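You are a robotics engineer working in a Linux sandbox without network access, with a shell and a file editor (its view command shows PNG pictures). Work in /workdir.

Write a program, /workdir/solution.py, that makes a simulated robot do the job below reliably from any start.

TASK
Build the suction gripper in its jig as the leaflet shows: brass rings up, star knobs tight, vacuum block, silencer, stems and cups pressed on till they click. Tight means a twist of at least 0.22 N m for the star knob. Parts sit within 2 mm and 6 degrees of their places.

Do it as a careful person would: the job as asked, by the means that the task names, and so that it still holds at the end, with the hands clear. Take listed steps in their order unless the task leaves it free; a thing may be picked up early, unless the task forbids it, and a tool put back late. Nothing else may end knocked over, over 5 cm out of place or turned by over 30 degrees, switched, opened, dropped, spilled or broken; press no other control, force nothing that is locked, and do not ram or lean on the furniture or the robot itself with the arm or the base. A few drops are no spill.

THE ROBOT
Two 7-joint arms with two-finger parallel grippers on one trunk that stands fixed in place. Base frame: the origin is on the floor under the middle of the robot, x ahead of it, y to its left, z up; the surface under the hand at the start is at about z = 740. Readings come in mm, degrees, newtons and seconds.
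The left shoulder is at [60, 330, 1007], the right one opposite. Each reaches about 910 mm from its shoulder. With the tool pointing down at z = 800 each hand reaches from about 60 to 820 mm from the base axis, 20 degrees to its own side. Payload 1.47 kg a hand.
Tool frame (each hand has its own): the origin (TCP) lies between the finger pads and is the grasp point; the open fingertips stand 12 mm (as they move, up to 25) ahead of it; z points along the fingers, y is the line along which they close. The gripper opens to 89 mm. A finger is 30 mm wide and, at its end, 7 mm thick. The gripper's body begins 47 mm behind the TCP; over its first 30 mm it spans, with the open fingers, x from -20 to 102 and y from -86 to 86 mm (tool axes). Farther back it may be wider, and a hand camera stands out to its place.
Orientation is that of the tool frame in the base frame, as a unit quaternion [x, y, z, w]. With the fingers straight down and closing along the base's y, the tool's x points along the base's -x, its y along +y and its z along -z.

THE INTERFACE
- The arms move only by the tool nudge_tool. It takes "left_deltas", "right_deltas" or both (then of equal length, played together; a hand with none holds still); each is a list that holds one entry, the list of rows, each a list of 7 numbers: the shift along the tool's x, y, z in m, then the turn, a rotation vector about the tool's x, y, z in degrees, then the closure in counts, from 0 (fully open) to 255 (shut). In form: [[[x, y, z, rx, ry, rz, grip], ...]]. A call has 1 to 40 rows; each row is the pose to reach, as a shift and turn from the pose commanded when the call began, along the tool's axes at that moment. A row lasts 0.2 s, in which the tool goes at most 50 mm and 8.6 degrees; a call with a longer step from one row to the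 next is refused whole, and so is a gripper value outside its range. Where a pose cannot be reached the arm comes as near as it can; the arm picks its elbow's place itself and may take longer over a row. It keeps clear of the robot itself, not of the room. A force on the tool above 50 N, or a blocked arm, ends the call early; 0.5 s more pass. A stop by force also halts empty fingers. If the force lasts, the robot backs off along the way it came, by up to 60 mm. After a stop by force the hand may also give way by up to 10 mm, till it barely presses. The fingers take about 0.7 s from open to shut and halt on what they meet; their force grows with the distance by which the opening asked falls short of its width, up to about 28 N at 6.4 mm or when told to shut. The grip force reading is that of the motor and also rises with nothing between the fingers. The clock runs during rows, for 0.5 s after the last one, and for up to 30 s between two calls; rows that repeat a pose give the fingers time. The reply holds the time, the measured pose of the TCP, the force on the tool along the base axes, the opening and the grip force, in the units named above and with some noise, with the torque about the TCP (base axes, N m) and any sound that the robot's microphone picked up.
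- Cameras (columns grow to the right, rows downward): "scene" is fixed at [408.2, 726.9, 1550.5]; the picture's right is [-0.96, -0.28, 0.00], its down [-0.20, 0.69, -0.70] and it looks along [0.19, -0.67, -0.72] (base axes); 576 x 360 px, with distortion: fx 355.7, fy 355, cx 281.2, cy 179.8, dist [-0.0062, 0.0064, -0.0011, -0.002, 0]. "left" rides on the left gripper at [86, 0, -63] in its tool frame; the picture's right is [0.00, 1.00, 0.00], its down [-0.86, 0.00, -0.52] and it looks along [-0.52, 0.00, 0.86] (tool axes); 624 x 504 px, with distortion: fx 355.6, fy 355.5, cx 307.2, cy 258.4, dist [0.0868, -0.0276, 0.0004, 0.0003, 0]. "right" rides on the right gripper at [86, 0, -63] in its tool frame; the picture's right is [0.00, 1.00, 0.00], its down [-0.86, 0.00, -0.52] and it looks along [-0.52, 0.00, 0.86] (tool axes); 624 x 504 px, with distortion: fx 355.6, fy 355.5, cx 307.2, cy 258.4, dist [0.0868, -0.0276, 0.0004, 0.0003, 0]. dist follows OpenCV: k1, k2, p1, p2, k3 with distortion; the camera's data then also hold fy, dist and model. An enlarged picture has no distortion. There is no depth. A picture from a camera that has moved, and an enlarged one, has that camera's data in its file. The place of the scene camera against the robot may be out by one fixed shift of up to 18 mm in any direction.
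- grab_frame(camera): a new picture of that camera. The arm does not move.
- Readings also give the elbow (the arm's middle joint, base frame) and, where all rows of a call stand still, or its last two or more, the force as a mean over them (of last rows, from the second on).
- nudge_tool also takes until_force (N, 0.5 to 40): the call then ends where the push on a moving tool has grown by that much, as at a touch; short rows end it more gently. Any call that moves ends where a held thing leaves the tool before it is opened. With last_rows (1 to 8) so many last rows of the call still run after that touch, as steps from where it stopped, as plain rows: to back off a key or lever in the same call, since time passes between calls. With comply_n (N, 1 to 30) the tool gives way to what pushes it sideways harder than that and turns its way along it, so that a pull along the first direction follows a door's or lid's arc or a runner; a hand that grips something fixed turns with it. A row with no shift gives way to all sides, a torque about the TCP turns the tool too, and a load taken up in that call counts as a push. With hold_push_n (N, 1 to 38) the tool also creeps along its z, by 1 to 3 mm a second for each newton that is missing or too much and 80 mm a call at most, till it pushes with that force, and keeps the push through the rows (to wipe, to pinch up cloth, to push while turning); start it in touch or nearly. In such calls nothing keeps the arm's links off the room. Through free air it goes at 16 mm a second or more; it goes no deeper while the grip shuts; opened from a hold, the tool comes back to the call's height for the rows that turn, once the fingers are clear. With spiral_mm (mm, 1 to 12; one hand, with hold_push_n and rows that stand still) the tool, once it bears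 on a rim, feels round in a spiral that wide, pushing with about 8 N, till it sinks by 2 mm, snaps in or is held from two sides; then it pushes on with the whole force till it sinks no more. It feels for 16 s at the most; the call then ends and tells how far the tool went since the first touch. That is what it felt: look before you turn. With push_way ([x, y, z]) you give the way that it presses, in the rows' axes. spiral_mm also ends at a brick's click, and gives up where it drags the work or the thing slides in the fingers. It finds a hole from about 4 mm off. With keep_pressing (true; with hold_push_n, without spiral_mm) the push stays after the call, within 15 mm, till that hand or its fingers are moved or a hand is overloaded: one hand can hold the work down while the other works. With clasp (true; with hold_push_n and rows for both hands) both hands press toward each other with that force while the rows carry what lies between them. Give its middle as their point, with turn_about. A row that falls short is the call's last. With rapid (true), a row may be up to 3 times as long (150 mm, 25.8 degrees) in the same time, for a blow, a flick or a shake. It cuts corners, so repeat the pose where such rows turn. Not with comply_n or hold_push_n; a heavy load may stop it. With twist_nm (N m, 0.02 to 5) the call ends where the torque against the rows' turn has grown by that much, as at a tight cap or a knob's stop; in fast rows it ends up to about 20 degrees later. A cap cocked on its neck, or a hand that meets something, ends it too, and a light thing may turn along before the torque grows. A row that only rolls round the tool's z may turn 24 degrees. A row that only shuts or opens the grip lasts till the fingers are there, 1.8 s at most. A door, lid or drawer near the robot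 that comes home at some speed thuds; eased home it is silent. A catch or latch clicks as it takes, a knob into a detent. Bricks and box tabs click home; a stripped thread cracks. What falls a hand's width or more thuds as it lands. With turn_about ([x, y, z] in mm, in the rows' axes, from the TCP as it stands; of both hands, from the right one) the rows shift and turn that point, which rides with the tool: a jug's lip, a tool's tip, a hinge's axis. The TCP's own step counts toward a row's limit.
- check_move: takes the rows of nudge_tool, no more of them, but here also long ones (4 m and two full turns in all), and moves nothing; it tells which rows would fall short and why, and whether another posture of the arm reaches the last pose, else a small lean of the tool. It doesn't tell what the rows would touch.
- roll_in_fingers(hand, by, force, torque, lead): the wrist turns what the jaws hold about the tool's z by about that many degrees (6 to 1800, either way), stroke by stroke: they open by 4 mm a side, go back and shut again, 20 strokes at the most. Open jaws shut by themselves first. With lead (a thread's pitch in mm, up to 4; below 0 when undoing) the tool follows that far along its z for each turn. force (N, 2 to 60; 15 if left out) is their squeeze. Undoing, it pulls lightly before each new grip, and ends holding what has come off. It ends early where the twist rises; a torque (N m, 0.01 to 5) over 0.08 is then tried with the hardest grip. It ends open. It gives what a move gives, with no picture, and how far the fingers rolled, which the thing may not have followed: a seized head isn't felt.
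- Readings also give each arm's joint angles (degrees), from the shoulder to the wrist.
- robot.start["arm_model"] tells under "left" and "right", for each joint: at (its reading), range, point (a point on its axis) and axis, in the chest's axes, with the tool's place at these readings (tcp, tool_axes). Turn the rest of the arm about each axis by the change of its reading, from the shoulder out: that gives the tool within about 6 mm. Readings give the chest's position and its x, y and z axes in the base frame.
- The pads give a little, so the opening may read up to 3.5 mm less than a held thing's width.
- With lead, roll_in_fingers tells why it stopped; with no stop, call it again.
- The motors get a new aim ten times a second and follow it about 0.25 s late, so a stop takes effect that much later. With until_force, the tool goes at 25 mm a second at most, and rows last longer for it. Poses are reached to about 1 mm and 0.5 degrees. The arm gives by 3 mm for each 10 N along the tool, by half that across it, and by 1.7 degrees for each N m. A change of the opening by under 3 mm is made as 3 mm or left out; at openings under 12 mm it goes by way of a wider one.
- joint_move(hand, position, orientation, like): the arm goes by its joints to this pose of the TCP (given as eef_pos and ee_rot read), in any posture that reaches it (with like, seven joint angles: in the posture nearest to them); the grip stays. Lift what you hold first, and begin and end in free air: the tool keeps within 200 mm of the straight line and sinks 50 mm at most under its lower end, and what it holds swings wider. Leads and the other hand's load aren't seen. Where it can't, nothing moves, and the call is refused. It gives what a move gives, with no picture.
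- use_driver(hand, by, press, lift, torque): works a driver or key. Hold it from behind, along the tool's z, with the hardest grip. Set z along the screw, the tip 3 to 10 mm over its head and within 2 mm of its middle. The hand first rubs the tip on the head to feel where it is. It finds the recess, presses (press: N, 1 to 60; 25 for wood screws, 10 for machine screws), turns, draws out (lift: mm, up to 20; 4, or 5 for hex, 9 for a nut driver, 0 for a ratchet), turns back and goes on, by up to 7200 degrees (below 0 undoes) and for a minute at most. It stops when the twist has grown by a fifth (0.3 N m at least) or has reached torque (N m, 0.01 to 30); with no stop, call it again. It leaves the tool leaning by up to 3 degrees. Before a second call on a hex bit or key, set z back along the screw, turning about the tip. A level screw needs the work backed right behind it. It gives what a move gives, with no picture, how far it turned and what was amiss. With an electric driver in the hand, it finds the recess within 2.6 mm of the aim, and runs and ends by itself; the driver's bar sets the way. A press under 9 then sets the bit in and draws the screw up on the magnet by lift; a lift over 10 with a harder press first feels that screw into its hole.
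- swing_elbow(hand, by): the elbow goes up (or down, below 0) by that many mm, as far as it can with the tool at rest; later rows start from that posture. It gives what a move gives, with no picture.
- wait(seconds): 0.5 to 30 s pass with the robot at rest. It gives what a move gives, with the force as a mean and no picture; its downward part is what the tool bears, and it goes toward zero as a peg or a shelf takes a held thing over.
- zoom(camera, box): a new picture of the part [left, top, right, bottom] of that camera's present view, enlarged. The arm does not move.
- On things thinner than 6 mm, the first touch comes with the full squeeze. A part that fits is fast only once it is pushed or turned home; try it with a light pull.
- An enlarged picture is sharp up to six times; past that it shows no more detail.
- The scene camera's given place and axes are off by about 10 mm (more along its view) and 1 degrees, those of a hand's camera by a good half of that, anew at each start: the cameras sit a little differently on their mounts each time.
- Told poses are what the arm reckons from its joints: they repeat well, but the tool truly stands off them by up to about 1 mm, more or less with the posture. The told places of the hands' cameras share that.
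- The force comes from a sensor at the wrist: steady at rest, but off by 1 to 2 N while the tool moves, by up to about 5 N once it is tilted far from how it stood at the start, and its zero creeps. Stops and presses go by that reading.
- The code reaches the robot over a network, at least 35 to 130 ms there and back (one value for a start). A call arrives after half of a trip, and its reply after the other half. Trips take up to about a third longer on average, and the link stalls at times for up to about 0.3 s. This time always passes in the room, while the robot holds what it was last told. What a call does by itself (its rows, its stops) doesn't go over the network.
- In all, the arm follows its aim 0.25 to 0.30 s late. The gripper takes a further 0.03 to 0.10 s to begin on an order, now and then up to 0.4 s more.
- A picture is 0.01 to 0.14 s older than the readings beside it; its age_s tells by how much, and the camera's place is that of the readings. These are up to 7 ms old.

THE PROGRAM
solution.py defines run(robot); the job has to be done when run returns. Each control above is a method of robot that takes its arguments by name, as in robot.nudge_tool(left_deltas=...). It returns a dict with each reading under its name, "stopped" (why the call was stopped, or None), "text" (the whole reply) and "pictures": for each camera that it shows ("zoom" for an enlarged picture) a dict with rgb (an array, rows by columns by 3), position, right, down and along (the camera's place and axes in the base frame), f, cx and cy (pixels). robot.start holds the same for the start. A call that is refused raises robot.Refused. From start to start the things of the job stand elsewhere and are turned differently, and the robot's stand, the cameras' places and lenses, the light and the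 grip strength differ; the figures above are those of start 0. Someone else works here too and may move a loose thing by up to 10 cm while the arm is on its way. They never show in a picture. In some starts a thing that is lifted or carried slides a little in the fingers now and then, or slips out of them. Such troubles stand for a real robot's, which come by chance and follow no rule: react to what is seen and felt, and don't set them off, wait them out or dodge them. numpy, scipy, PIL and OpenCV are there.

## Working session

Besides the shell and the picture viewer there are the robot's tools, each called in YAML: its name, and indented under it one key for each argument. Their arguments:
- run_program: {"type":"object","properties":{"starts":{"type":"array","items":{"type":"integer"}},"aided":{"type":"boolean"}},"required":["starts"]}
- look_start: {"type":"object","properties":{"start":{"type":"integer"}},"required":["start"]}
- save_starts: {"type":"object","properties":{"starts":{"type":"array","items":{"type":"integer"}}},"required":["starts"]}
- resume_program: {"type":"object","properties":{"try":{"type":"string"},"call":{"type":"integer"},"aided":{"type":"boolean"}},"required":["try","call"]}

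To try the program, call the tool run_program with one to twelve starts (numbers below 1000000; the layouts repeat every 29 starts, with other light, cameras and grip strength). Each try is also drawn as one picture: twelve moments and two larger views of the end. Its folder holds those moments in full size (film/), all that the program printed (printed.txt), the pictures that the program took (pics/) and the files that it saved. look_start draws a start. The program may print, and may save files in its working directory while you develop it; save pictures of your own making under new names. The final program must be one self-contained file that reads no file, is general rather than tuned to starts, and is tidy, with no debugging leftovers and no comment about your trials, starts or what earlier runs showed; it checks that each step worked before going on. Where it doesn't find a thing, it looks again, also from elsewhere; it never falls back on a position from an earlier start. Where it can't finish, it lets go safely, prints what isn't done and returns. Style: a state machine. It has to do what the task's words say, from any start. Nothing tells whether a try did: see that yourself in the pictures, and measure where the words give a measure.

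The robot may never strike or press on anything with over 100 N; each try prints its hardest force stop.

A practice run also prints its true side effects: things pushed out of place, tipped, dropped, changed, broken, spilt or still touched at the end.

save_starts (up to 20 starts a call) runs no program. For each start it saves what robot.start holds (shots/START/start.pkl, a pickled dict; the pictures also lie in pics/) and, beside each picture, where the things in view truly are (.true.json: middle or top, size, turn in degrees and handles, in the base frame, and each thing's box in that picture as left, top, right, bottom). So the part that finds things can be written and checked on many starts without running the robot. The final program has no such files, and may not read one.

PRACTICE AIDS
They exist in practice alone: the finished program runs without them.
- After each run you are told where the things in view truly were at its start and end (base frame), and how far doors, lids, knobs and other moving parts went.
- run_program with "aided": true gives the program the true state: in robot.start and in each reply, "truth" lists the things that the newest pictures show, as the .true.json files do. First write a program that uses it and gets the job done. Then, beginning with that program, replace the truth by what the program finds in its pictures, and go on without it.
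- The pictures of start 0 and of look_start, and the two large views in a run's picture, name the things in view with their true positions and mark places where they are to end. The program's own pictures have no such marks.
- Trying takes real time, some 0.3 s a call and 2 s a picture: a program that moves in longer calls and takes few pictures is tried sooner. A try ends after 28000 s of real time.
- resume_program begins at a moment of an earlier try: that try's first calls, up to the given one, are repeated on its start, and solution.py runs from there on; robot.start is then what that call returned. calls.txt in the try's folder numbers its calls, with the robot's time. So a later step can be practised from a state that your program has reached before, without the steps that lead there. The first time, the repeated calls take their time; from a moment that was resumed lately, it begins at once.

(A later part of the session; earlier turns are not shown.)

run_program:
  starts: [44,45,46,47,48,49,50]

```text
start 44: the program ran to its end; ended at 1194 s after 629 calls; force stops 0; side effects: none; picture: runs/048_start44/film.png
truly, at the start (base frame, mm): main beam middle [357.0, 196.0, 769.0], turned 97.0 degrees; cross arm middle [637.0, 105.0, 746.0], turned 171.0 degrees; cross arm middle [499.0, 190.0, 746.0], turned 96.0 degrees; cup stem middle [351.0, -312.0, 749.0], turned -179.0 degrees; suction cup middle [477.0, 85.0, 751.0], turned 12.0 degrees; cup stem middle [469.0, -344.0, 749.0], turned 72.0 degrees; suction cup middle [668.0, -391.0, 751.0], turned -79.0 degrees; star knob middle [553.0, 102.0, 751.0], turned 156.0 degrees; cup stem middle [629.0, -147.0, 749.0], turned -35.0 degrees; suction cup middle [673.0, -452.0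, 751.0], turned 173.0 degrees; cup stem middle [353.0, -244.0, 749.0], turned -131.0 degrees; suction cup middle [563.0, -501.0, 751.0], turned 87.0 degrees; star knob middle [497.0, 334.0, 751.0], turned 83.0 degrees; vacuum block middle [366.0, -148.0, 752.0], turned 92.0 degrees; silencer middle [416.0, -527.0, 748.0], turned -147.0 degrees; gripper leaflet middle [796.0, -102.0, 873.0], turned -88.0 degrees
truly, at the end (base frame, mm): main beam middle [520.0, -100.0, 783.0], turned 90.0 degrees; cross arm middle [520.0, -185.0, 796.0], turned 90.0 degrees; cross arm middle [521.0, -15.0, 796.0], turned 90.0 degrees; cup stem middle [451.0, -14.0, 815.0], turned 123.0 degrees; suction cup middle [591.0, -15.0, 842.0], turned 11.0 degrees; cup stem middle [450.0, -185.0, 815.0], turned -76.0 degrees; suction cup middle [590.0, -185.0, 842.0], turned -79.0 degrees; star knob middle [520.0, -185.0, 813.0], turned 131.0 degrees; cup stem middle [591.0, -15.0, 815.0], turned 109.0 degrees; suction cup middle [451.0, -14.0, 842.0], turned 174.0 degrees; cup stem middle [590.0, -185.0, 815.0], turned -81.0 degrees; suction cup middle [450.0, -185.0, 842.0], turned 88.0 degrees; star knob middle [521.0, -15.0, 813.0], turned 73.0 degrees; vacuum block middle [520.0, -100.0, 802.0], turned 90.0 degrees; silencer middle [520.0, -100.0, 823.0], turned 164.0 degrees
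The suction gripper is built.

start 45: the program ran to its end; ended at 1219 s after 624 calls; force stops 0; side effects: none; picture: runs/048_start45/film.png
truly, at the start (base frame, mm): main beam middle [403.0, 225.0, 769.0], turned -89.0 degrees; cross arm middle [495.0, 272.0, 746.0], turned 12.0 degrees; cross arm middle [330.0, 112.0, 746.0], turned -177.0 degrees; cup stem middle [325.0, -335.0, 749.0], turned 163.0 degrees; suction cup middle [410.0, -53.0, 751.0], turned 130.0 degrees; cup stem middle [577.0, -261.0, 749.0], turned 45.0 degrees; suction cup middle [372.0, -211.0, 751.0], turned 14.0 degrees; star knob middle [513.0, 101.0, 751.0], turned 35.0 degrees; cup stem middle [459.0, -291.0, 749.0], turned -150.0 degrees; suction cup middle [318.0, -409.0, 751.0], turned 97.0 degrees; cup stem middle [605.0, -116.0, 749.0], turned 97.0 degrees; suction cup middle [313.0, -265.0, 751.0], turned -166.0 degrees; star knob middle [575.0, 198.0, 751.0], turned 17.0 degrees; vacuum block middle [417.0, 54.0, 752.0], turned -78.0 degrees; silencer middle [438.0, -364.0, 748.0], turned 157.0 degrees; gripper leaflet middle [769.0, -201.0, 873.0], turned -78.0 degrees
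truly, at the end (base frame, mm): main beam middle [520.0, -100.0, 783.0], turned 90.0 degrees; cross arm middle [520.0, -15.0, 796.0], turned 90.0 degrees; cross arm middle [520.0, -185.0, 796.0], turned 90.0 degrees; cup stem middle [450.0, -185.0, 815.0], turned -101.0 degrees; suction cup middle [590.0, -15.0, 842.0], turned 131.0 degrees; cup stem middle [450.0, -15.0, 815.0], turned 164.0 degrees; suction cup middle [590.0, -184.0, 842.0], turned 13.0 degrees; star knob middle [521.0, -185.0, 813.0], turned 10.0 degrees; cup stem middle [590.0, -184.0, 815.0], turned -79.0 degrees; suction cup middle [450.0, -15.0, 842.0], turned 97.0 degrees; cup stem middle [590.0, -15.0, 815.0], turned 67.0 degrees; suction cup middle [450.0, -185.0, 842.0], turned -151.0 degrees; star knob middle [520.0, -15.0, 813.0], turned -44.0 degrees; vacuum block middle [520.0, -100.0, 802.0], turned 90.0 degrees; silencer middle [520.0, -100.0, 823.0], turned 166.0 degrees
The suction gripper is built.

start 46: the program ran to its end; ended at 1298 s after 688 calls; force stops 0; side effects: none; picture: runs/048_start46/film.png
truly, at the start (base frame, mm): main beam middle [309.0, 269.0, 769.0], turned -102.0 degrees; cross arm middle [497.0, 151.0, 746.0], turned -95.0 degrees; cross arm middle [442.0, 348.0, 746.0], turned 27.0 degrees; cup stem middle [594.0, -104.0, 749.0], turned 175.0 degrees; suction cup middle [375.0, -145.0, 751.0], turned -43.0 degrees; cup stem middle [595.0, 20.0, 749.0], turned 14.0 degrees; suction cup middle [627.0, -208.0, 751.0], turned -64.0 degrees; star knob middle [637.0, 213.0, 751.0], turned -2.0 degrees; cup stem middle [398.0, -295.0, 749.0], turned 58.0 degrees; suction cup middle [407.0, -236.0, 751.0], turned 106.0 degrees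; cup stem middle [584.0, -28.0, 749.0], turned 93.0 degrees; suction cup middle [568.0, -245.0, 751.0], turned 170.0 degrees; star knob middle [619.0, 396.0, 751.0], turned 169.0 degrees; vacuum block middle [277.0, -220.0, 752.0], turned -68.0 degrees; silencer middle [470.0, -208.0, 748.0], turned 39.0 degrees; gripper leaflet middle [766.0, -169.0, 873.0], turned -88.0 degrees
truly, at the end (base frame, mm): main beam middle [470.0, -50.0, 783.0], turned -90.0 degrees; cross arm middle [470.0, -135.0, 796.0], turned -90.0 degrees; cross arm middle [471.0, 35.0, 796.0], turned 90.0 degrees; cup stem middle [541.0, 35.0, 815.0], turned 59.0 degrees; suction cup middle [401.0, 36.0, 842.0], turned 17.0 degrees; cup stem middle [400.0, -135.0, 815.0], turned 85.0 degrees; suction cup middle [541.0, 35.0, 842.0], turned -64.0 degrees; star knob middle [470.0, -135.0, 813.0], turned -48.0 degrees; cup stem middle [540.0, -135.0, 815.0], turned -75.0 degrees; suction cup middle [400.0, -135.0, 842.0], turned 105.0 degrees; cup stem middle [401.0, 36.0, 815.0], turned 56.0 degrees; suction cup middle [540.0, -135.0, 842.0], turned 170.0 degrees; star knob middle [471.0, 35.0, 813.0], turned 177.0 degrees; vacuum block middle [470.0, -50.0, 802.0], turned -90.0 degrees; silencer middle [470.0, -50.0, 823.0], turned -166.0 degrees
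The suction gripper is built.

start 47: the program ran to its end; ended at 1380 s after 693 calls; force stops 0; side effects: none; picture: runs/048_start47/film.png
truly, at the start (base frame, mm): main beam middle [617.0, 461.0, 769.0], turned -31.0 degrees; cross arm middle [645.0, 183.0, 746.0], turned -112.0 degrees; cross arm middle [473.0, 264.0, 746.0], turned -29.0 degrees; cup stem middle [576.0, -217.0, 749.0], turned -108.0 degrees; suction cup middle [380.0, 36.0, 751.0], turned -88.0 degrees; cup stem middle [495.0, -337.0, 749.0], turned 46.0 degrees; suction cup middle [435.0, -382.0, 751.0], turned -69.0 degrees; star knob middle [647.0, 322.0, 751.0], turned 171.0 degrees; cup stem middle [453.0, 101.0, 749.0], turned -161.0 degrees; suction cup middle [461.0, -157.0, 751.0], turned 17.0 degrees; cup stem middle [693.0, -383.0, 749.0], turned -26.0 degrees; suction cup middle [384.0, -151.0, 751.0], turned 90.0 degrees; star knob middle [693.0, 49.0, 751.0], turned 92.0 degrees; vacuum block middle [434.0, -49.0, 752.0], turned 71.0 degrees; silencer middle [654.0, -294.0, 748.0], turned 65.0 degrees
truly, at the end (base frame, mm): main beam middle [570.0, 0.0, 783.0], turned -91.0 degrees; cross arm middle [571.0, 85.0, 796.0], turned 90.0 degrees; cross arm middle [569.0, -85.0, 796.0], turned -90.0 degrees; cup stem middle [501.0, 86.0, 815.0], turned 162.0 degrees; suction cup middle [641.0, 85.0, 842.0], turned -89.0 degrees; cup stem middle [499.0, -85.0, 815.0], turned 119.0 degrees; suction cup middle [501.0, 86.0, 842.0], turned -70.0 degrees; star knob middle [571.0, 85.0, 813.0], turned 125.0 degrees; cup stem middle [641.0, 85.0, 815.0], turned 73.0 degrees; suction cup middle [639.0, -85.0, 842.0], turned 17.0 degrees; cup stem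 middle [639.0, -85.0, 815.0], turned -93.0 degrees; suction cup middle [499.0, -85.0, 842.0], turned 90.0 degrees; star knob middle [569.0, -85.0, 813.0], turned 71.0 degrees; vacuum block middle [570.0, 0.0, 802.0], turned -90.0 degrees; silencer middle [570.0, 0.0, 823.0], turned 151.0 degrees
The suction gripper is built.

start 48: the program ran to its end; ended at 1249 s after 630 calls; force stops 0; side effects: none; picture: runs/048_start48/film.png
truly, at the start (base frame, mm): main beam middle [443.0, 154.0, 769.0], turned -94.0 degrees; cross arm middle [646.0, 122.0, 746.0], turned 95.0 degrees; cross arm middle [614.0, 219.0, 746.0], turned -64.0 degrees; cup stem middle [747.0, -379.0, 749.0], turned 46.0 degrees; suction cup middle [437.0, -262.0, 751.0], turned 100.0 degrees; cup stem middle [491.0, -147.0, 751.0], turned -177.0 degrees; suction cup middle [419.0, -15.0, 751.0], turned 170.0 degrees; star knob middle [373.0, 281.0, 751.0], turned -132.0 degrees; cup stem middle [502.0, -285.0, 749.0], turned 166.0 degrees; suction cup middle [708.0, -27.0, 751.0], turned -57.0 degrees; cup stem middle [417.0, -157.0, 749.0], turned -126.0 degrees; suction cup middle [657.0, -219.0, 751.0], turned -8.0 degrees; star knob middle [633.0, 373.0, 751.0], turned 162.0 degrees; vacuum block middle [543.0, -456.0, 752.0], turned -38.0 degrees; silencer middle [456.0, -338.0, 748.0], turned 115.0 degrees
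truly, at the end (base frame, mm): main beam middle [570.0, -50.0, 783.0], turned -90.0 degrees; cross arm middle [570.0, -135.0, 796.0], turned -90.0 degrees; cross arm middle [569.0, 35.0, 796.0], turned 90.0 degrees; cup stem middle [500.0, -135.0, 815.0], turned -64.0 degrees; suction cup middle [500.0, -135.0, 842.0], turned 100.0 degrees; cup stem middle [639.0, 36.0, 815.0], turned 109.0 degrees; suction cup middle [499.0, 35.0, 842.0], turned 169.0 degrees; star knob middle [570.0, -135.0, 813.0], turned -168.0 degrees; cup stem middle [499.0, 35.0, 815.0], turned 125.0 degrees; suction cup middle [639.0, 36.0, 842.0], turned -56.0 degrees; cup stem middle [640.0, -134.0, 815.0], turned -106.0 degrees; suction cup middle [640.0, -134.0, 842.0], turned -8.0 degrees; star knob middle [570.0, 35.0, 813.0], turned 132.0 degrees; vacuum block middle [570.0, -50.0, 802.0], turned 90.0 degrees; silencer middle [570.0, -50.0, 823.0], turned 165.0 degrees
The suction gripper is built.

start 49: the program ran to its end; ended at 1354 s after 713 calls; force stops 0; side effects: none; picture: runs/048_start49/film.png
truly, at the start (base frame, mm): main beam middle [332.0, 183.0, 769.0], turned -94.0 degrees; cross arm middle [530.0, 169.0, 746.0], turned 105.0 degrees; cross arm middle [600.0, 353.0, 746.0], turned -25.0 degrees; cup stem middle [550.0, 34.0, 749.0], turned -77.0 degrees; suction cup middle [273.0, -180.0, 751.0], turned -1.0 degrees; cup stem middle [481.0, -395.0, 749.0], turned -117.0 degrees; suction cup middle [617.0, -333.0, 751.0], turned 121.0 degrees; star knob middle [323.0, 379.0, 751.0], turned 149.0 degrees; cup stem middle [601.0, -192.0, 749.0], turned 30.0 degrees; suction cup middle [307.0, -100.0, 751.0], turned -76.0 degrees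; cup stem middle [553.0, -34.0, 749.0], turned 177.0 degrees; suction cup middle [476.0, -514.0, 751.0], turned 109.0 degrees; star knob middle [417.0, 304.0, 751.0], turned 5.0 degrees; vacuum block middle [405.0, -334.0, 752.0], turned -137.0 degrees; silencer middle [470.0, -343.0, 748.0], turned 115.0 degrees; gripper leaflet middle [787.0, -95.0, 873.0], turned -80.0 degrees
truly, at the end (base frame, mm): main beam middle [470.0, -50.0, 783.0], turned 91.0 degrees; cross arm middle [472.0, -135.0, 796.0], turned -91.0 degrees; cross arm middle [469.0, 35.0, 796.0], turned 90.0 degrees; cup stem middle [539.0, 35.0, 815.0], turned 24.0 degrees; suction cup middle [402.0, -134.0, 842.0], turned -2.0 degrees; cup stem middle [542.0, -136.0, 815.0], turned -90.0 degrees; suction cup middle [542.0, -136.0, 842.0], turned 122.0 degrees; star knob middle [469.0, 35.0, 813.0], turned 135.0 degrees; cup stem middle [402.0, -134.0, 815.0], turned 131.0 degrees; suction cup middle [539.0, 35.0, 842.0], turned -77.0 degrees; cup stem middle [399.0, 35.0, 815.0], turned -125.0 degrees; suction cup middle [399.0, 35.0, 842.0], turned 109.0 degrees; star knob middle [471.0, -135.0, 813.0], turned -95.0 degrees; vacuum block middle [470.0, -50.0, 802.0], turned 90.0 degrees; silencer middle [470.0, -50.0, 823.0], turned -167.0 degrees
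The suction gripper is built.

start 50: the program ran to its end; ended at 1223 s after 645 calls; force stops 0; side effects: none; picture: runs/048_start50/film.png
truly, at the start (base frame, mm): main beam middle [444.0, 159.0, 769.0], turned 84.0 degrees; cross arm middle [411.0, 326.0, 746.0], turned 87.0 degrees; cross arm middle [688.0, 219.0, 746.0], turned -138.0 degrees; cup stem middle [713.0, -21.0, 749.0], turned 51.0 degrees; suction cup middle [379.0, 16.0, 751.0], turned -164.0 degrees; cup stem middle [381.0, -214.0, 749.0], turned -144.0 degrees; suction cup middle [527.0, -362.0, 751.0], turned -143.0 degrees; star knob middle [560.0, 337.0, 751.0], turned 112.0 degrees; cup stem middle [724.0, -129.0, 749.0], turned -109.0 degrees; suction cup middle [373.0, -95.0, 751.0], turned 85.0 degrees; cup stem middle [684.0, -236.0, 749.0], turned -51.0 degrees; suction cup middle [449.0, -445.0, 751.0], turned -135.0 degrees; star knob middle [525.0, 122.0, 751.0], turned 38.0 degrees; vacuum block middle [472.0, -198.0, 752.0], turned -80.0 degrees; silencer middle [375.0, -285.0, 748.0], turned -6.0 degrees
truly, at the end (base frame, mm): main beam middle [570.0, -50.0, 783.0], turned 90.0 degrees; cross arm middle [569.0, 35.0, 796.0], turned -90.0 degrees; cross arm middle [570.0, -135.0, 796.0], turned -90.0 degrees; cup stem middle [499.0, 36.0, 815.0], turned -87.0 degrees; suction cup middle [639.0, 35.0, 842.0], turned -165.0 degrees; cup stem middle [640.0, -135.0, 815.0], turned -94.0 degrees; suction cup middle [640.0, -135.0, 842.0], turned -143.0 degrees; star knob middle [570.0, 35.0, 813.0], turned 72.0 degrees; cup stem middle [500.0, -134.0, 815.0], turned 120.0 degrees; suction cup middle [500.0, -134.0, 842.0], turned 84.0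 degrees; cup stem middle [639.0, 35.0, 815.0], turned -85.0 degrees; suction cup middle [499.0, 36.0, 842.0], turned -135.0 degrees; star knob middle [570.0, -135.0, 813.0], turned 13.0 degrees; vacuum block middle [570.0, -50.0, 802.0], turned -90.0 degrees; silencer middle [570.0, -50.0, 823.0], turned -164.0 degrees
The suction gripper is built.
```

```bash
cd /workdir && cat dg.sh && ./dg.sh 048 2>&1 | cut -c1-220 | head -60; ls runs/048_start49 | grep -v pkl
```

```text
#!/bin/bash
# dg.sh runprefix : one-screen digest of each start
for d in /workdir/runs/$1*; do python3 - $d <<'P'
import sys,re
L=open(sys.argv[1]+'/log.txt').read().split('\n'); ev=[]; sink=[]; bear=[]; last=''; k=''; n=0
for l in L:
    if l.startswith('STATE'): last=l; c=re.search(r'call (\d+)',l).group(1)
    if l.startswith('STATE pick'):
        k=re.search(r'(\w+) [lr] at',l).group(1)
        if 'SPOT' in l: ev.append(f'T:{k}@{c}')
        if 'least -1.5' in l: ev.append(f'tight:{k}@{c}')
    if l.startswith('SETBACK'): ev.append(f'[{k}@{c} {l[8:].split(chr(39))[1][:40] if chr(39) in l else l[:60]}]'.replace('a part slipped out of the fingers','DROP').replace('the fingers did not close on the part as','EMPTY'))
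    if l.startswith(('CRASH','CAPPED')): ev.append(l[:200])
    if 'GONE' in l: ev.append(f'gone@{c}')
    if l.startswith('STATE search'):
        n+=1
        if n>1: ev.append(f'S@{c}')
    if l.startswith('  FOUND {') and not l.startswith('  FOUND {}'): ev.append(re.search(r'\{.*\}',l).group(0).replace("'",''))
    if l.startswith('  SINK'): sink.append(re.search(r'h (\S+)',l).group(1)+' ' if 'True' in l else 'X')
    if l.startswith('  BEAR'): bear.append(('s' if 'limit 8' in l else '')+l.split()[4]+('' if 'True' in l else '!'))
    if 'thud' in l or 'crack' in l: ev.append('heard:'+('thud' if 'thud' in l else 'crack'))
    if 'force on the tool' in l and '50' in l.split('force on the tool')[1][:30]: ev.append(f'FORCE@{c}')
print(sys.argv[1].split('/')[-1],last[6:64]); print('   ev',' '.join(ev)[:900]); print('   h',''.join(sink),'| N',' '.join(bear))
P
done
048_start44 finish t=1190.7 call 628 real=1639 cpu=120 rss=388 
   ev T:stem@62
   h -0.3 -0.5 -0.1 -0.1 0.5 X-0.3 X0.4 -0.4 -0.1 -0.9 -0.8 0.1 X0.8 -0.1 -0.3  | N 25 21 14 15 20 20 23 s8! 23 15 32
048_start45 finish t=1215.3 call 623 real=1634 cpu=121 rss=375 
   ev T:stem@62 T:stem@403
   h 0.7 0.6 -0.3 0.7 -0.6 0.3 0.0 -0.5 -0.6 -1.0 -0.8 0.2 0.5 -1.0 -0.4  | N 18 16 16 15 28 14 16 20 26 20
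048_start46 finish t=1294.0 call 687 real=1805 cpu=172 rss=383 
   ev T:stem@69 [stem@272 EMPTY] S@282 [cup@623 no free way for the arm] S@629
   h X-0.2 -0.4 -1.1 -0.3 0.1 0.7 0.9 -1.0 -0.7 X0.2 -1.1 XXXXXXXX1.9 -0.3 1.1 XX0.3  | N 18 17 17 17 20 22 s9! 16 28 30 34
048_start47 finish t=1376.3 call 692 real=1770 cpu=161 rss=381 
   ev T:stem@62 [arm@83 DROP] S@86 T:silencer@241 heard:thud [silencer@249 DROP] S@253 T:stem@429 [cup@621 a part has left its seat] S@631
   h -0.1 0.1 -0.2 -0.3 -0.1 0.4 0.4 -1.5 -1.2 -0.7 -0.9 -0.8 1.3 X-0.2 XX1.5  | N 27 20 15 14 20 28 19 18 21 29
048_start48 finish t=1245.7 call 629 real=1658 cpu=118 rss=382 
   ev T:stem@62 T:stem@67
   h -0.3 -1.3 -0.8 0.3 -0.3 -0.4 -0.5 -0.5 -0.6 -1.0 -0.5 -0.9 0.3 X-0.5 0.1  | N 26 s0! 23 13 15 24 14 25 30 22 20
048_start49 finish t=1350.0 call 712 real=1886 cpu=146 rss=386 
   ev T:stem@62 [block@184 DROP] S@195 T:stem@466
   h -0.1 -1.4 -0.5 0.3 -1.4 XXXXXXXXX-0.1 XX0.9 -0.6 -0.8 -0.4 -0.7 -0.2 -0.2 XXXX0.4 -0.4  | N 28 20 20 23 18 16 26 28 34 28
048_start50 finish t=1219.6 call 644 real=1647 cpu=118 rss=375 
   ev T:stem@417
   h -0.5 -1.2 -0.6 0.2 0.0 XX0.0 X-0.3 -1.6 -1.3 -0.9 -0.4 -0.6 -1.3 -0.1 0.8  | N 33 16 21 22 23 s0! 22 17 23 30 20
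calls.txt
film
film.png
log.txt
pics
printed.txt
solution.py
```

View /workdir/runs/048_start49/film.png

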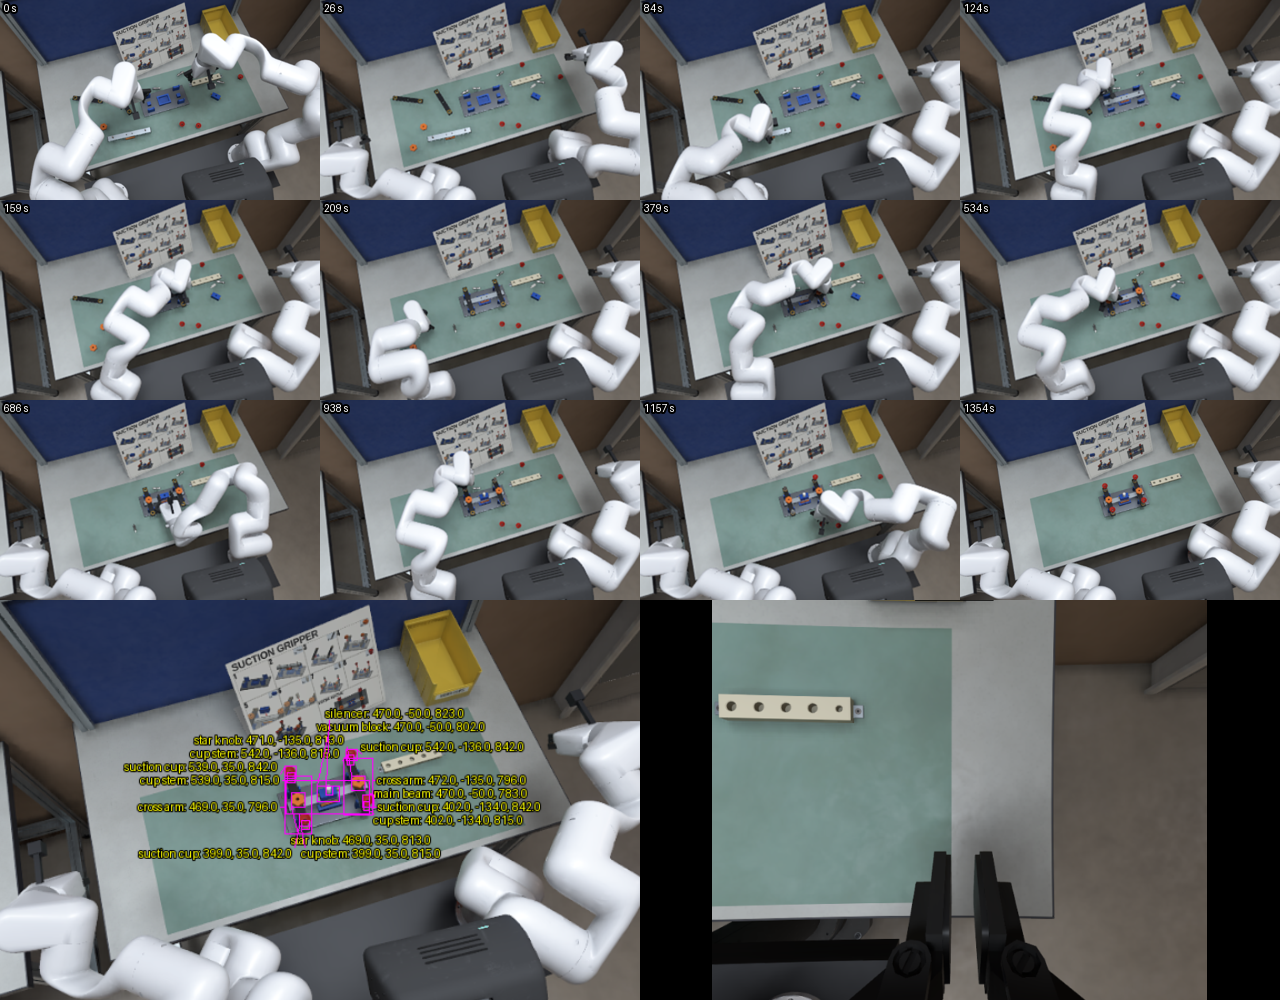

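```bash
cd /workdir && cat src/g_task.py
```

```text
# ------------------------------------------------------------------ the job

HOVER = 22.0
PROBE_RINGS = [[], *(sorted(circle(0, 0, 0, radius, 1.4)[0].tolist()) for radius in (1.4, 2.7))]
PRESS_LIMIT = 42.0
TIGHT, THREAD_PITCH = 0.3, 1.25
MOST_SETBACKS, MOST_SEARCHES, MOST_STATES = 40, 5, 400


class State(Enum):
    SURVEY = auto()
    CHOOSE = auto()
    SEARCH = auto()
    PICK = auto()
    HAND_OVER = auto()
    SET_DOWN = auto()
    INSERT = auto()
    INSPECT = auto()
    FASTEN = auto()
    REVIEW = auto()
    RECOVER = auto()
    FINISH = auto()


def overhead(x, y):
    """The tool pose that has the camera looking straight down on a point of the bench."""
    return pointing((x, y, TABLE + 410), -UP, -Y) @ inv(MOUNT)


def misfit(pose, place, kind):
    """How far a part is from a place: sideways and upward in mm, and its lean and its turn in degrees."""
    offset = pose[:3, 3] - place[:3, 3]
    spin = abs(wrap(heading(pose[:, 0]) - heading(place[:, 0]), 180)) if kind.keyed else 0.0
    return np.hypot(*offset[:2]), offset[2], angle_between(pose[:3, 2], place[:3, 2]), spin


class Builder:
    """The state machine; each state has a method that does its work and returns the next state."""

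    def __init__(self, robot):
        self.robot = robot
        self.hands = [Hand(robot, side) for side in ('right', 'left')]
        self.bench = Bench()
        self.planner = Planner(self.bench, self.hands)
        self.hand = self.hands[0]
        self.seat = self.carry = self.touch = self.outlook = self.lost_at = self.trouble = None
        self.setbacks = self.vain_searches = 0

    def run(self):
        work = {State.SURVEY: self.survey, State.SEARCH: self.search, State.CHOOSE: self.choose,
                State.PICK: self.pick, State.HAND_OVER: self.hand_over, State.SET_DOWN: self.set_down,
                State.INSERT: self.insert, State.INSPECT: self.inspect, State.FASTEN: self.fasten,
                State.REVIEW: self.review, State.RECOVER: self.recover}
        state = State.SURVEY
        for _ in range(MOST_STATES):
            if state is State.FINISH:
                break
            try:
                state = work[state]()
            except (Setback, self.robot.Refused, ValueError) as trouble:
                self.trouble, self.setbacks = trouble, self.setbacks + 1
                state = State.RECOVER if self.setbacks < MOST_SETBACKS else State.FINISH
        self.finish()

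    # -------------------------------------------------------------- getting about

    def travel(self, hand, pose, swivel=0.0):
        """Bring the hand to a pose in free air, with the other one out of its way."""
        for other in self.hands:
            if other is not hand and not other.parked:
                self.park(other)
        self.hand, hand.parked = hand, False
        self.drive(hand, pose, swivel)

    def park(self, hand):
        self.drive(hand, overhead(380, 560 * np.sign(SHOULDER[hand.side][1])), 0.0)
        hand.parked = True

    def drive(self, hand, pose, swivel):
        goal = solve_arm(hand.side, pose, swivel)[0][0]
        if np.abs(goal - hand.joints).max() < 25 and np.linalg.norm(vector(inv(hand.aim) @ pose)) < 8:
            return
        legs, refusals = self.planner.route(hand, goal), 0
        while legs:
            if hand.jump(pose if len(legs) == 1 else arm_frames(hand.side, legs[0])[0], legs[0]):
                legs.pop(0)
            elif hand.stopped:
                raise Setback('the arm was stopped on its way')
            elif refusals == 3:
                raise Unreachable('the arm found no way')
            else:
                refusals += 1
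                legs.insert(0, (hand.joints + legs[0]) / 2)

    def look_at(self, point, distance, size, used=()):
        """The hand that has gone to take pictures of a point, and these."""
        stop, hand = self.planner.viewpoint(point, distance, used)
        if stop is None:
            raise Unreachable('there is no place to look from')
        self.travel(hand, stop.pose, stop.swivel)
        return hand, hand.study(point, size)

    def register(self, views, hiders=()):
        """Tie the pictures to the jig; gives the move from the bench's frame to the one that the arm now tells."""
        bench, spread = self.bench, (1.5, 1.5, 1.5, 0.25, 0.25, 0.25)
        drift = fit([bench.jig, *bench.built], views[:1], spread, 3.0, [*hiders, *bench.loose])
        for view in views:
            view.rebase(inv(drift))
        hiders = [Thing(t.kind, inv(drift) @ t.pose) for t in hiders]
        if bench.built:
            move = fit(bench.built, views, (1.0, 1.0, 0.001, 0.001, 0.001, 0.4), 2.5, [bench.jig, *hiders])
            for part in bench.built:
                part.pose = move @ part.pose
        return drift

    # -------------------------------------------------------------- finding things

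    def find_jig(self):
        views = [hand.first_view for hand in self.hands]
        for point in ((550, 0), (550, -200), (450, 200), None):
            found = [jig for view in views
                     for jig in search(JIG, UPRIGHT, [view], [], lambda points: points[:, 0] > 200, tries=2)]
            jig = max(found, key=lambda t: t.quality, default=None)
            if jig and jig.quality > 0.3:
                return jig
            if point:
                self.travel(self.hand, overhead(*point))
                views = [self.hand.look()]
        raise Setback('the jig is not to be seen')

    def survey(self):
        """Calibrate both cameras on the jig, and map the bench from above."""
        bench, wide, overheads = self.bench, [], []
        bench.jig, places = self.find_jig(), []
        middle = bench.jig.pose[:3, 3]
        for hand in self.hands:
            outward, side = unit((middle - SHOULDER[hand.side]) * [1, 1, 0]), np.sign(SHOULDER[hand.side][1])
            way, views = unit(0.27 * outward - UP), []
            for roll in (-135, -45, 45, 135):
                self.travel(hand, pointing(middle - 245 * way, way, outward) @ turn(z=roll))
                views.append(hand.look())
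            for y in middle[1] + side * np.array([10, 225, 435]):
                self.travel(hand, overhead(middle[0] + 10, y))
                views.append(hand.look())
                overheads += [views[-1], *(hand.zoom(views[-1], (middle[0] + x, y, TABLE), 320) for x in (-100, 130))]
            hand.camera.correction = np.eye(4)
            places.append(calibrate(hand.camera, views[:5], bench.jig))
            if places[-1].quality < 0.6:
                raise Setback('the camera could not be calibrated on the jig')
            wide += views
        bench.jig.pose = places[0].pose @ small(vector(inv(places[0].pose) @ places[1].pose) / 2)
        bench.map_out(wide)
        bench.find(overheads)
        return State.SEARCH

    def search(self):
        """Look for the missing parts: around the place where one was lost, and then all over the bench."""
        bench = self.bench
        start = bench.jig.centre if self.lost_at is None else self.lost_at
        low, high = bench.mat + [(100, 20), (40, -20)]
        points = grid(np.linspace(low[0], high[0], 3), np.linspace(low[1], high[1], 5), [TABLE])
        points = [start * [1, 1, 0] + TABLE * UP] * 2 + sorted(points, key=lambda p: np.linalg.norm(p - start))
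        used = []
        for i, point in enumerate(points):
            if not any(map(bench.missing, PARTS)):
                break
            with suppress(Unreachable):
                hand, views = self.look_at(point, 360, 300, used if i < 2 or self.vain_searches else ())
                used = [-views[0].pose[:3, 2]]
                bench.confirm(views[1:], point, 200)
                for kind in filter(bench.missing, PARTS):
                    self.follow_up(hand, views, kind)
        if any(map(bench.missing, PARTS)):
            bench.mirages.clear()
        self.lost_at = None
        return State.CHOOSE

    def follow_up(self, hand, views, kind):
        """Enlarge the places where the pictures may show a missing part, and take in the best that do."""
        bench, checked, found, radius = self.bench, [], [], kind.shape.radius
        for suspect in bench.suspects(kind, views, 4):
            if len(checked) < 5 and all(np.linalg.norm(suspect.centre - p) > min(radius, 45) for p in checked):
                checked.append(suspect.centre)
                close = hand.zoom(views[0], suspect.centre, 2 * radius + 30)
                options = [locate(suspect, [close], bench.things()), *bench.suspects(kind, [close], 1)]
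                best = askew(max(options, key=lambda t: t.quality), close, bench.things())
                found.append(discounted(best, [close], bench.things()))
                bench.take_in(found, PLAIN)
                if not bench.missing(kind):
                    return
        bench.take_in(found, CERTAIN)

    def choose(self):
        """Take up the next step of the leaflet."""
        bench = self.bench
        self.seat = seat = next((seat for seat in bench.seats if not seat.done), None)
        if seat is None:
            return State.REVIEW
        if seat.part:
            return State.INSPECT
        if self.vain_searches > MOST_SEARCHES:
            return State.FINISH
        if not any(part.kind is seat.kind for part in bench.loose):
            self.vain_searches += 1
            return State.SEARCH
        self.carry = (seat.kind is ARM and self.planner.clearing()) or self.planner.next_carry(seat)
        if self.carry:
            return State.PICK
        self.lost_at = next(part.centre for part in bench.loose if part.kind is seat.kind)
        bench.loose = [part for part in bench.loose if part.kind is not seat.kind]
        self.vain_searches += 1
        return State.SEARCH

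    # -------------------------------------------------------------- carrying

    def pick(self):
        """Look at the part from close by, take it and lift it."""
        bench, hand, part, take = self.bench, self.carry.hand, self.carry.part, self.carry.take
        self.touch, self.lost_at = take.pose, part.centre
        self.travel(hand, take.before, take.swivel)
        hand.move_fingers(take.opening)
        bench.confirm(hand.study(part.centre, 2 * part.shape.radius + 40), part.centre, 90)
        if part not in bench.loose:
            return State.SEARCH
        move = part.pose @ inv(take.target)
        pose = move @ take.pose
        if np.linalg.norm(vector(inv(take.pose) @ pose)) > 8 or not self.planner.still_free(take, pose, part):
            return State.CHOOSE
        bench.loose.remove(part)
        self.grasp(hand, take, pose, part)
        self.lost_at = None
        hand.step(*(take.after - take.pose)[:3, 3], speed=80)
        return State.INSERT if self.carry.seat else State.HAND_OVER if self.carry.sequel else State.SET_DOWN

    @staticmethod
    def grasp(hand, take, pose, part):
        """Go in along the fingers to the pose, and close them on the part."""
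        hand.glide(pose @ shift(z=-55), 100)
        hand.glide(pose, 25, until_force=7)
        if np.linalg.norm(hand.pose[:3, 3] - pose[:3, 3]) > 4.5:
            raise Setback('the fingers met something on their way to the part')
        hand.move_fingers(part.kind.grip_opening)
        if not take.width - 3.5 < hand.opening < take.span + 2.5:
            raise Setback('the fingers did not close on the part as they should')
        slack = vector(inv(hand.pose) @ pose)
        hand.held = Held(part.kind, shift(slack[0], 0, slack[2]) @ inv(pose) @ part.pose, part.kind.grip_opening + 1.2)

    def hand_over(self):
        """Hold the part up, and let the other hand take it."""
        giver, offer, taker, catch = self.hand, self.carry.leave, self.carry.sequel.hand, self.carry.sequel.take
        self.touch, kind = offer.pose, giver.held.kind
        self.travel(giver, offer.pose, offer.swivel)
        taker.parked = False
        self.drive(taker, catch.before, catch.swivel)
        taker.move_fingers(catch.opening)
        self.regard_held(giver, giver.study(apply(offer.target, kind.shape.centre), 2 * kind.shape.radius))
        part = Thing(kind, giver.pose @ giver.held.offset)
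        try:
            self.grasp(taker, catch, part.pose @ inv(catch.target) @ catch.pose, part)
        except Setback:
            taker.move_fingers(catch.opening)
            taker.glide(catch.before)
            raise
        self.hand, self.carry, giver.held = taker, self.carry.sequel, None
        giver.move_fingers(offer.opening)
        giver.glide(offer.after, 100)
        return State.INSERT

    def regard_held(self, hand, views):
        """Measure how the part now sits between the fingers."""
        held, tool = hand.held, views[0].tool
        squash = np.diag([1, min(1, hand.opening / CUP.pinches[0].width) if held.kind is CUP else 1, 1, 1])
        part = Thing(held.kind, tool @ squash @ held.offset)
        seen = in_fingers(part, views)
        if seen.quality < 0.35:
            raise Setback('the part does not sit in the fingers as it should')
        held.offset = inv(tool) @ seen.pose @ inv(part.pose) @ tool @ held.offset

    def tool_for(self, hand, place):
        """The tool pose nearest to the present one that has the held part at a place, or an equal one."""
        now = hand.aim @ hand.held.offset
        spin = vector(inv(place) @ now)[5]
        return place @ turn(z=180 * round(spin / 180) if hand.held.kind.keyed else spin) @ inv(hand.held.offset)

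    def let_go(self, hand, opening):
        hand.held = None
        hand.move_fingers(opening)
        hand.step(z=LIFT, speed=100)

    def set_down(self):
        """Lay the held part on a free spot; one that is given up for lost is then searched for afresh."""
        hand, leave = self.hand, self.carry.leave
        self.touch, kind = leave.pose, hand.held.kind
        self.travel(hand, leave.before, leave.swivel)
        hand.glide(raised(leave.pose, 15), 100)
        hand.glide(raised(leave.pose, -9), 15, until_force=3)
        self.let_go(hand, leave.opening)
        if self.lost_at is not None:
            return State.SEARCH
        self.planner.laid.append(landed(kind, leave.target))
        self.bench.loose.append(self.planner.laid[-1])
        return State.CHOOSE

    def line_up(self, hand, seat):
        """The tool pose that brings the held part into its seat, from a look at both."""
        bench, kind = self.bench, seat.kind
        part = Thing(kind, hand.pose @ hand.held.offset)
        mouth = bench.place_of(seat)[:3, 3] + kind.entry * UP
        views = hand.study((mouth + part.centre) / 2, 2 * min(kind.shape.radius, 60) + 45)
        self.regard_held(hand, views)
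        drift = self.register(views, [Thing(kind, hand.pose @ hand.held.offset)])
        if not bench.verify(views[0], (BEAM, ARM), [Thing(kind, views[0].tool @ hand.held.offset)]):
            raise Setback('a part has left its seat')
        if seat.parent:
            parent, lean = seat.parent.part, 1.5 if seat.parent.kind is STEM else 0.001
            hiders = [Thing(kind, views[0].tool @ hand.held.offset), *bench.things(parent)]
            parent.pose = fit([parent], views, (0.7, 0.7, 0.001, lean, lean, 0.3), 1.5, hiders) @ parent.pose
        return self.tool_for(hand, drift @ raised(bench.place_of(seat), kind.proud))

    def insert(self):
        """Lower the held part into its seat, by eye and then by feel, and let it go."""
        hand, seat, leave = self.hand, self.seat, self.carry.leave
        self.touch, goal, depth = leave.pose, leave.pose, seat.kind.entry - seat.kind.proud
        self.travel(hand, leave.before, leave.swivel)
        hand.clicked = False
        for ring in PROBE_RINGS:
            for _ in range(3):
                hand.glide(raised(goal, depth + HOVER), 80)
                goal, before = self.line_up(hand, seat), goal
                if np.linalg.norm(vector(inv(before) @ goal)) < 4:
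                    break
            if any(self.sinks_in(hand, shift(*probe) @ goal, depth) for probe in [(0, 0, 0), *ring]):
                self.expect_in_seat(fastened=hand.clicked)
                self.let_go(hand, leave.opening)
                return State.INSPECT
        raise Setback('the part does not go into its seat')

    def expect_in_seat(self, fastened):
        """Note that the part should now stand in its seat; the inspection tells whether it does."""
        seat = self.seat
        seat.part = Thing(seat.kind, raised(self.bench.place_of(seat), seat.kind.proud))
        seat.fastened = fastened or not seat.kind.proud

    @staticmethod
    def sinks_in(hand, goal, depth):
        """Lower the held part from `depth` over the goal till it touches; one that stays out is lifted again."""
        hand.glide(raised(goal, depth + 3), 60)
        unloaded = hand.force
        hand.glide(raised(goal, -1.5), 12, until_force=4)
        if 1.7 < (hand.pose - goal)[2, 3] < depth - 3:
            hand.bear_down(unloaded, 8, (hand.pose - goal)[2, 3])
        if (hand.pose - goal)[2, 3] < min(depth / 2 + 0.2, 4):
            return True
        hand.glide(raised(goal, depth + 3), 30)
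        return False

    # -------------------------------------------------------------- fastening and checking

    def inspect(self):
        """See from above whether the part stands in its seat."""
        bench, seat = self.bench, self.seat
        part, kind = seat.part, seat.kind
        stop, hand = self.planner.from_above(apply(part.pose, kind.top * UP), kind.work_opening, part)
        if stop is None:
            raise Setback('there is no room over the part')
        self.travel(hand, stop.before, stop.swivel)
        hand.move_fingers(kind.work_opening)
        views = hand.study(part.centre, 2 * kind.shape.radius + 30)
        seat.part = None
        drift = self.register(views, [part])
        place, others = bench.place_of(seat), bench.things()
        seen = seated(part, views, others)
        seen = brass_up(seen, views[-1], others) if kind is ARM else seen
        if seen.quality < (CERTAIN if kind is STEM else LIKELY):
            self.lost_at = part.centre
            return State.SEARCH
        aside, above, lean, spin = misfit(seen.pose, place, kind)
        if aside > 2.5 or above > kind.proud + 4 or lean > 8 or spin > 5:
            bench.loose.append(seen)
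            return State.CHOOSE
        seat.part = seen
        self.outlook = stop.before
        self.touch = shift(*apply(drift @ seen.pose, kind.top * UP) - apply(part.pose, kind.top * UP)) @ stop.pose
        seat.done = seat.fastened and above < 2
        return State.CHOOSE if seat.done else State.FASTEN

    def fasten(self):
        """Screw a knob tight, or press a part on till it clicks."""
        hand, seat = self.hand, self.seat
        seat.tries += 1
        if seat.tries > 4:
            return State.FINISH
        seat.fastened = self.screw(hand, self.touch) if seat.kind is KNOB else self.press(hand, self.touch)
        if seat.fastened:
            seat.part.pose[2, 3] = self.bench.place_of(seat)[2, 3]
        hand.glide(raised(self.touch, 25), 100)
        hand.glide(self.outlook, 100)
        return State.INSPECT

    def screw(self, hand, pose):
        hand.glide(raised(pose, 20), 100)
        if not hand.glide(pose, 25, until_force=7):
            raise Setback('the fingers met something on their way to the knob')
        for _ in range(6):
            hand.read(self.robot.roll_in_fingers(hand=hand.side, by=720, force=30, torque=TIGHT, lead=THREAD_PITCH))
            hand.aim_fingers(hand.opening)
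            if 'rose to the torque' in hand.text:
                return True
            height = max(hand.pose[2, 3], pose[2, 3] - KNOB.proud - 1)
            hand.glide(pointing((*pose[:2, 3], height), -UP, hand.pose[:3, 0]))
        return False

    def press(self, hand, pose):
        hand.glide(raised(pose, 5), 80)
        unloaded = hand.force
        hand.glide(raised(pose, -5), 10, until_force=3)
        hand.bear_down(unloaded, PRESS_LIMIT, 14, self.bench.brace_for(self.seat))
        hand.step(z=8, speed=30)
        return hand.clicked

    def review(self):
        """Look the finished gripper over; a part that no longer shows in its seat is taken up again."""
        bench = self.bench
        _, views = self.look_at(bench.jig.centre + 50 * UP, 330, 240)
        self.register(views)
        return State.FINISH if bench.verify(views[1], PARTS) else State.CHOOSE

    # -------------------------------------------------------------- when something goes wrong

    def recover(self):
        """Get the hand free and empty, and go on from what the cameras then show."""
        hand, bench = self.hand, self.bench
        if self.touch is not None and not isinstance(self.trouble, Dropped):
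            self.planner.failed.append(self.touch)
        self.touch = None
        if isinstance(self.trouble, Dropped) and hand.held:
            part, hand.held = Thing(hand.held.kind, hand.pose @ hand.held.offset), None
            self.lost_at = part.centre
            if self.carry.seat and misfit(part.pose, bench.place_of(self.seat), part.kind)[0] < 12:
                self.expect_in_seat(fastened=False)
        if not hand.held:
            hand.move_fingers(min(hand.opening + 12, FULL_OPENING))
        if hand.pose[2, 3] < TABLE + 180:
            hand.step(z=40, speed=60)
        if not hand.held:
            return State.SURVEY if bench.mat is None else State.SEARCH
        self.carry = self.planner.unloading(hand)
        if self.carry is None:
            return State.FINISH
        self.lost_at = apply(self.carry.leave.target, hand.held.kind.shape.centre)
        return State.SET_DOWN

    def finish(self):
        """Let go safely, draw back and tell what is left undone."""
        for hand in self.hands:
            try:
                if hand.held:
                    hand.glide(shift(z=TABLE + 25 - hand.pose[2, 3]) @ hand.aim, 25, until_force=4)
                    self.let_go(hand, FULL_OPENING)
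                self.park(hand)
            except (Setback, self.robot.Refused) as trouble:
                print(f'The {hand.side} hand could not draw back: {trouble}')
        undone = [seat.kind.name for seat in self.bench.seats if not seat.done]
        print('Not done: ' + ', '.join(undone) if undone else 'The suction gripper is built.')


def run(robot):
    Builder(robot).run()
```

```bash
cd /workdir && grep -E "DRIFT|STATE (pick|tighten)" runs/048_start49/log.txt | cut -c1-150 | head -50
```

```text
STATE pick t=50.5 call 42 real=199 cpu=49 rss=386 main beam l at [332. 183. 769.] q 0.77 tilt 0 w 25/37 sw 20 cost 0.2 least 1.0 -> seat [471. -50. 75
  DRIFT [0.49, 0.64, 0.24, 0.17, -0.31, 0.03] q 0.93 beam 
  DRIFT [0.15, 0.89, -0.38, -0.03, 0.07, 0.16] q 0.91 beam 
STATE pick t=109.8 call 62 real=248 cpu=52 rss=386 cup stem l at [551.  33. 749.] q 0.68 tilt 2 w 49/61 sw 0 cost 2.3 least 1.0 -> SPOT [338. 142. 750
STATE pick t=134.6 call 76 real=277 cpu=55 rss=386 cross arm l at [531. 170. 746.] q 0.95 tilt 0 w 25/37 sw 0 cost 0.0 least 1.0 -> seat [ 470. -136. 
  DRIFT [-0.55, 0.0, 1.42, -0.1, 0.24, 0.11] q 0.94 beam [ 0.4  0.1  0.   0.  -0.  -0.2]
  DRIFT [0.28, 0.64, 0.13, 0.16, 0.25, 0.14] q 0.91 beam [ 0.3  0.1  0.   0.  -0.  -0.4]
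STATE pick t=166.5 call 96 real=314 cpu=58 rss=386 cross arm l at [601. 353. 746.] q 0.98 tilt 0 w 25/37 sw 0 cost 0.0 least 1.0 -> seat [471.  35. 79
  DRIFT [-0.28, 0.06, 0.7, 0.14, 0.06, 0.26] q 0.80 beam [ 0.  -0.   0.   0.  -0.  -0.4]
  DRIFT [0.28, 0.36, -0.06, -0.08, -0.12, 0.19] q 0.92 beam [-0.3  0.1  0.   0.  -0.  -0.3]
STATE pick t=198.4 call 116 real=348 cpu=60 rss=386 star knob l at [417. 303. 751.] q 0.96 tilt 0 w 38/50 sw 0 cost 0.0 least 1.0 -> seat [ 470. -136.
  DRIFT [0.23, 0.96, 0.39, 0.13, -0.06, 0.07] q 0.97 beam [-0.4 -0.   0.   0.  -0.  -0.3]
  DRIFT [0.19, 0.64, 0.39, -0.28, 0.34, -0.13] q 0.77 beam [-0.4  0.2  0.   0.  -0.  -0.4]
  DRIFT [-0.06, 0.41, 0.34, -0.13, 0.22, 0.26] q 0.91 beam [-0.1 -0.5  0.   0.  -0.  -0.4]
STATE pick t=408.9 call 150 real=613 cpu=62 rss=386 star knob l at [323. 379. 751.] q 0.88 tilt 10 w 38/50 sw -15 cost 0.7 least 1.0 -> seat [472.  34
  DRIFT [0.11, 1.09, 1.06, 0.48, -0.31, 0.75] q 0.64 beam [ 0.1 -0.5  0.   0.  -0.  -0.2]
  DRIFT [0.03, 0.31, 0.09, 0.25, -0.37, 0.23] q 0.87 beam [-0.2 -0.2  0.   0.  -0.   0.3]
  DRIFT [0.06, 0.62, -0.3, 0.05, -0.21, 0.35] q 0.90 beam [-0.5  0.   0.   0.  -0.   0.7]
STATE pick t=612.8 call 184 real=871 cpu=65 rss=386 vacuum block r at [ 404. -334.  752.] q 0.99 tilt 0 w 26/38 sw 0 cost 0.1 least 1.0 -> seat [471. 
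STATE pick t=632.6 call 199 real=897 cpu=71 rss=386 vacuum block r at [ 396. -297.  753.] q 1.00 tilt 10 w 60/72 sw 0 cost 2.8 least 1.0 -> seat [471.
STATE pick t=643.6 call 203 real=908 cpu=75 rss=386 vacuum block r at [ 395. -297.  753.] q 0.96 tilt 10 w 60/72 sw 20 cost 4.1 least 1.0 -> seat [471
  DRIFT [-1.05, -0.18, -1.34, -0.54, -0.36, -0.18] q 0.38 beam [-1.1 -0.1  0.   0.  -0.   1. ]
  DRIFT [-1.12, 0.32, -1.09, -0.46, -0.33, -0.56] q 0.78 beam [-1.7 -0.2  0.   0.  -0.   1.1]
  DRIFT [-0.08, 0.3, 0.63, 0.13, -0.64, -0.46] q 0.60 beam [-2.  -0.1  0.   0.  -0.   1. ]
  DRIFT [0.05, 0.36, 0.55, 0.23, -0.56, -0.62] q 0.55 beam [-1.8 -0.   0.   0.  -0.   0.9]
STATE pick t=746.3 call 280 real=1055 cpu=82 rss=386 silencer r at [ 471. -344.  748.] q 0.65 tilt 0 w 16/22 sw 0 cost 1.5 least 1.0 -> seat [471. -51
  DRIFT [-0.18, 0.46, -1.66, -0.41, -0.4, -0.66] q 1.00 beam [-2.1 -0.1  0.   0.  -0.   1. ]
  DRIFT [-0.57, 0.73, -1.62, -0.39, -0.39, -0.77] q 1.00 beam [-2.4 -0.3  0.   0.  -0.   1.1]
  DRIFT [-0.03, 0.43, 0.45, -0.14, -0.57, -0.44] q 0.60 beam [-2.4 -0.1  0.   0.  -0.   0.9]
  DRIFT [-0.16, 0.02, 0.25, -0.71, -0.38, -0.07] q 0.78 beam [-2.4  0.   0.   0.  -0.   0.8]
STATE pick t=813.4 call 332 real=1143 cpu=92 rss=386 cup stem r at [ 481. -396.  749.] q 0.69 tilt 0 w 16/28 sw 0 cost 2.5 least 1.0 -> seat [ 541. -1
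  DRIFT [-1.42, 0.96, -0.84, -0.07, 0.57, -0.16] q 0.78 beam [-2.5 -0.1  0.   0.  -0.   0.8]
  DRIFT [-0.6, 0.62, -0.47, -0.95, -0.32, 0.13] q 0.53 beam [-2.4 -0.1  0.   0.  -0.   0.6]
  DRIFT [-0.58, 0.46, -0.35, -0.9, -0.37, 0.28] q 0.54 beam [-2.4 -0.1  0.   0.  -0.   0.5]
STATE pick t=878.3 call 374 real=1227 cpu=102 rss=386 cup stem l at [362. 142. 749.] q 0.00 tilt 0 w 18/30 sw 0 cost 0.9 least 1.0 -> seat [541.  34. 
  DRIFT [-0.5, 1.27, 0.43, 0.26, -0.24, 0.03] q 0.46 beam [-2.1 -0.1  0.   0.  -0.   0.4]
  DRIFT [0.51, 1.02, 1.07, -0.32, 0.01, 0.61] q 0.66 beam [-2.2  0.1  0.   0.  -0.   0.7]
  DRIFT [0.12, 1.33, 0.34, -0.14, 0.12, 0.27] q 0.54 beam [-2.2  0.3  0.   0.  -0.   0.7]
STATE pick t=946.4 call 421 real=1325 cpu=110 rss=386 cup stem r at [ 601. -193.  749.] q 0.72 tilt 0 w 18/30 sw 0 cost 0.8 least 1.0 -> seat [ 403. -
  DRIFT [0.13, 2.74, -0.35, 0.03, -0.54, -0.06] q 0.26 beam [-1.5 -0.9  0.   0.  -0.   0.1]
  DRIFT [-0.12, 2.55, -1.04, 0.01, -0.56, 0.05] q 0.20 beam [-1.5 -0.9  0.   0.  -0.   0.1]
  DRIFT [0.23, -0.09, 0.51, -0.11, -0.84, -0.01] q 0.81 beam [-1.5 -0.8  0.   0.  -0.   0.1]
  DRIFT [0.34, -0.35, 0.55, -0.09, -0.81, -0.0] q 0.83 beam [-1.5 -0.8  0.   0.  -0.   0. ]
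STATE pick t=1013.0 call 466 real=1414 cpu=121 rss=386 cup stem r at [554. -34. 748.] q 0.69 tilt 0 w 18/24 sw 0 cost 1.6 least 1.0 -> SPOT [278.  22.
STATE pick t=1038.9 call 481 real=1436 cpu=123 rss=386 cup stem l at [302.  22. 749.] q 0.00 tilt 0 w 18/30 sw 0 cost 0.8 least 1.0 -> seat [402.  35.
  DRIFT [-0.89, 0.77, 1.52, -0.4, -0.06, 0.58] q 0.04 beam [-1.5 -0.8  0.   0.  -0.   0. ]
  DRIFT [0.16, 0.6, 0.62, 0.12, -0.89, 0.51] q 0.61 beam [-1.4 -0.3  0.   0.  -0.  -0. ]
  DRIFT [0.23, 0.74, 0.15, 0.07, -0.61, 0.47] q 0.72 beam [-1.2 -0.3  0.   0.  -0.   0.2]
STATE pick t=1094.0 call 521 real=1506 cpu=127 rss=386 suction cup r at [ 617. -334.  751.] q 0.71 tilt 0 w 30/42 sw 0 cost 0.0 least 1.0 -> seat [ 54
  DRIFT [0.25, 0.77, -0.18, -0.46, 0.1, -0.04] q 0.52 beam [-1.  -0.6  0.   0.  -0.   0.1]
```

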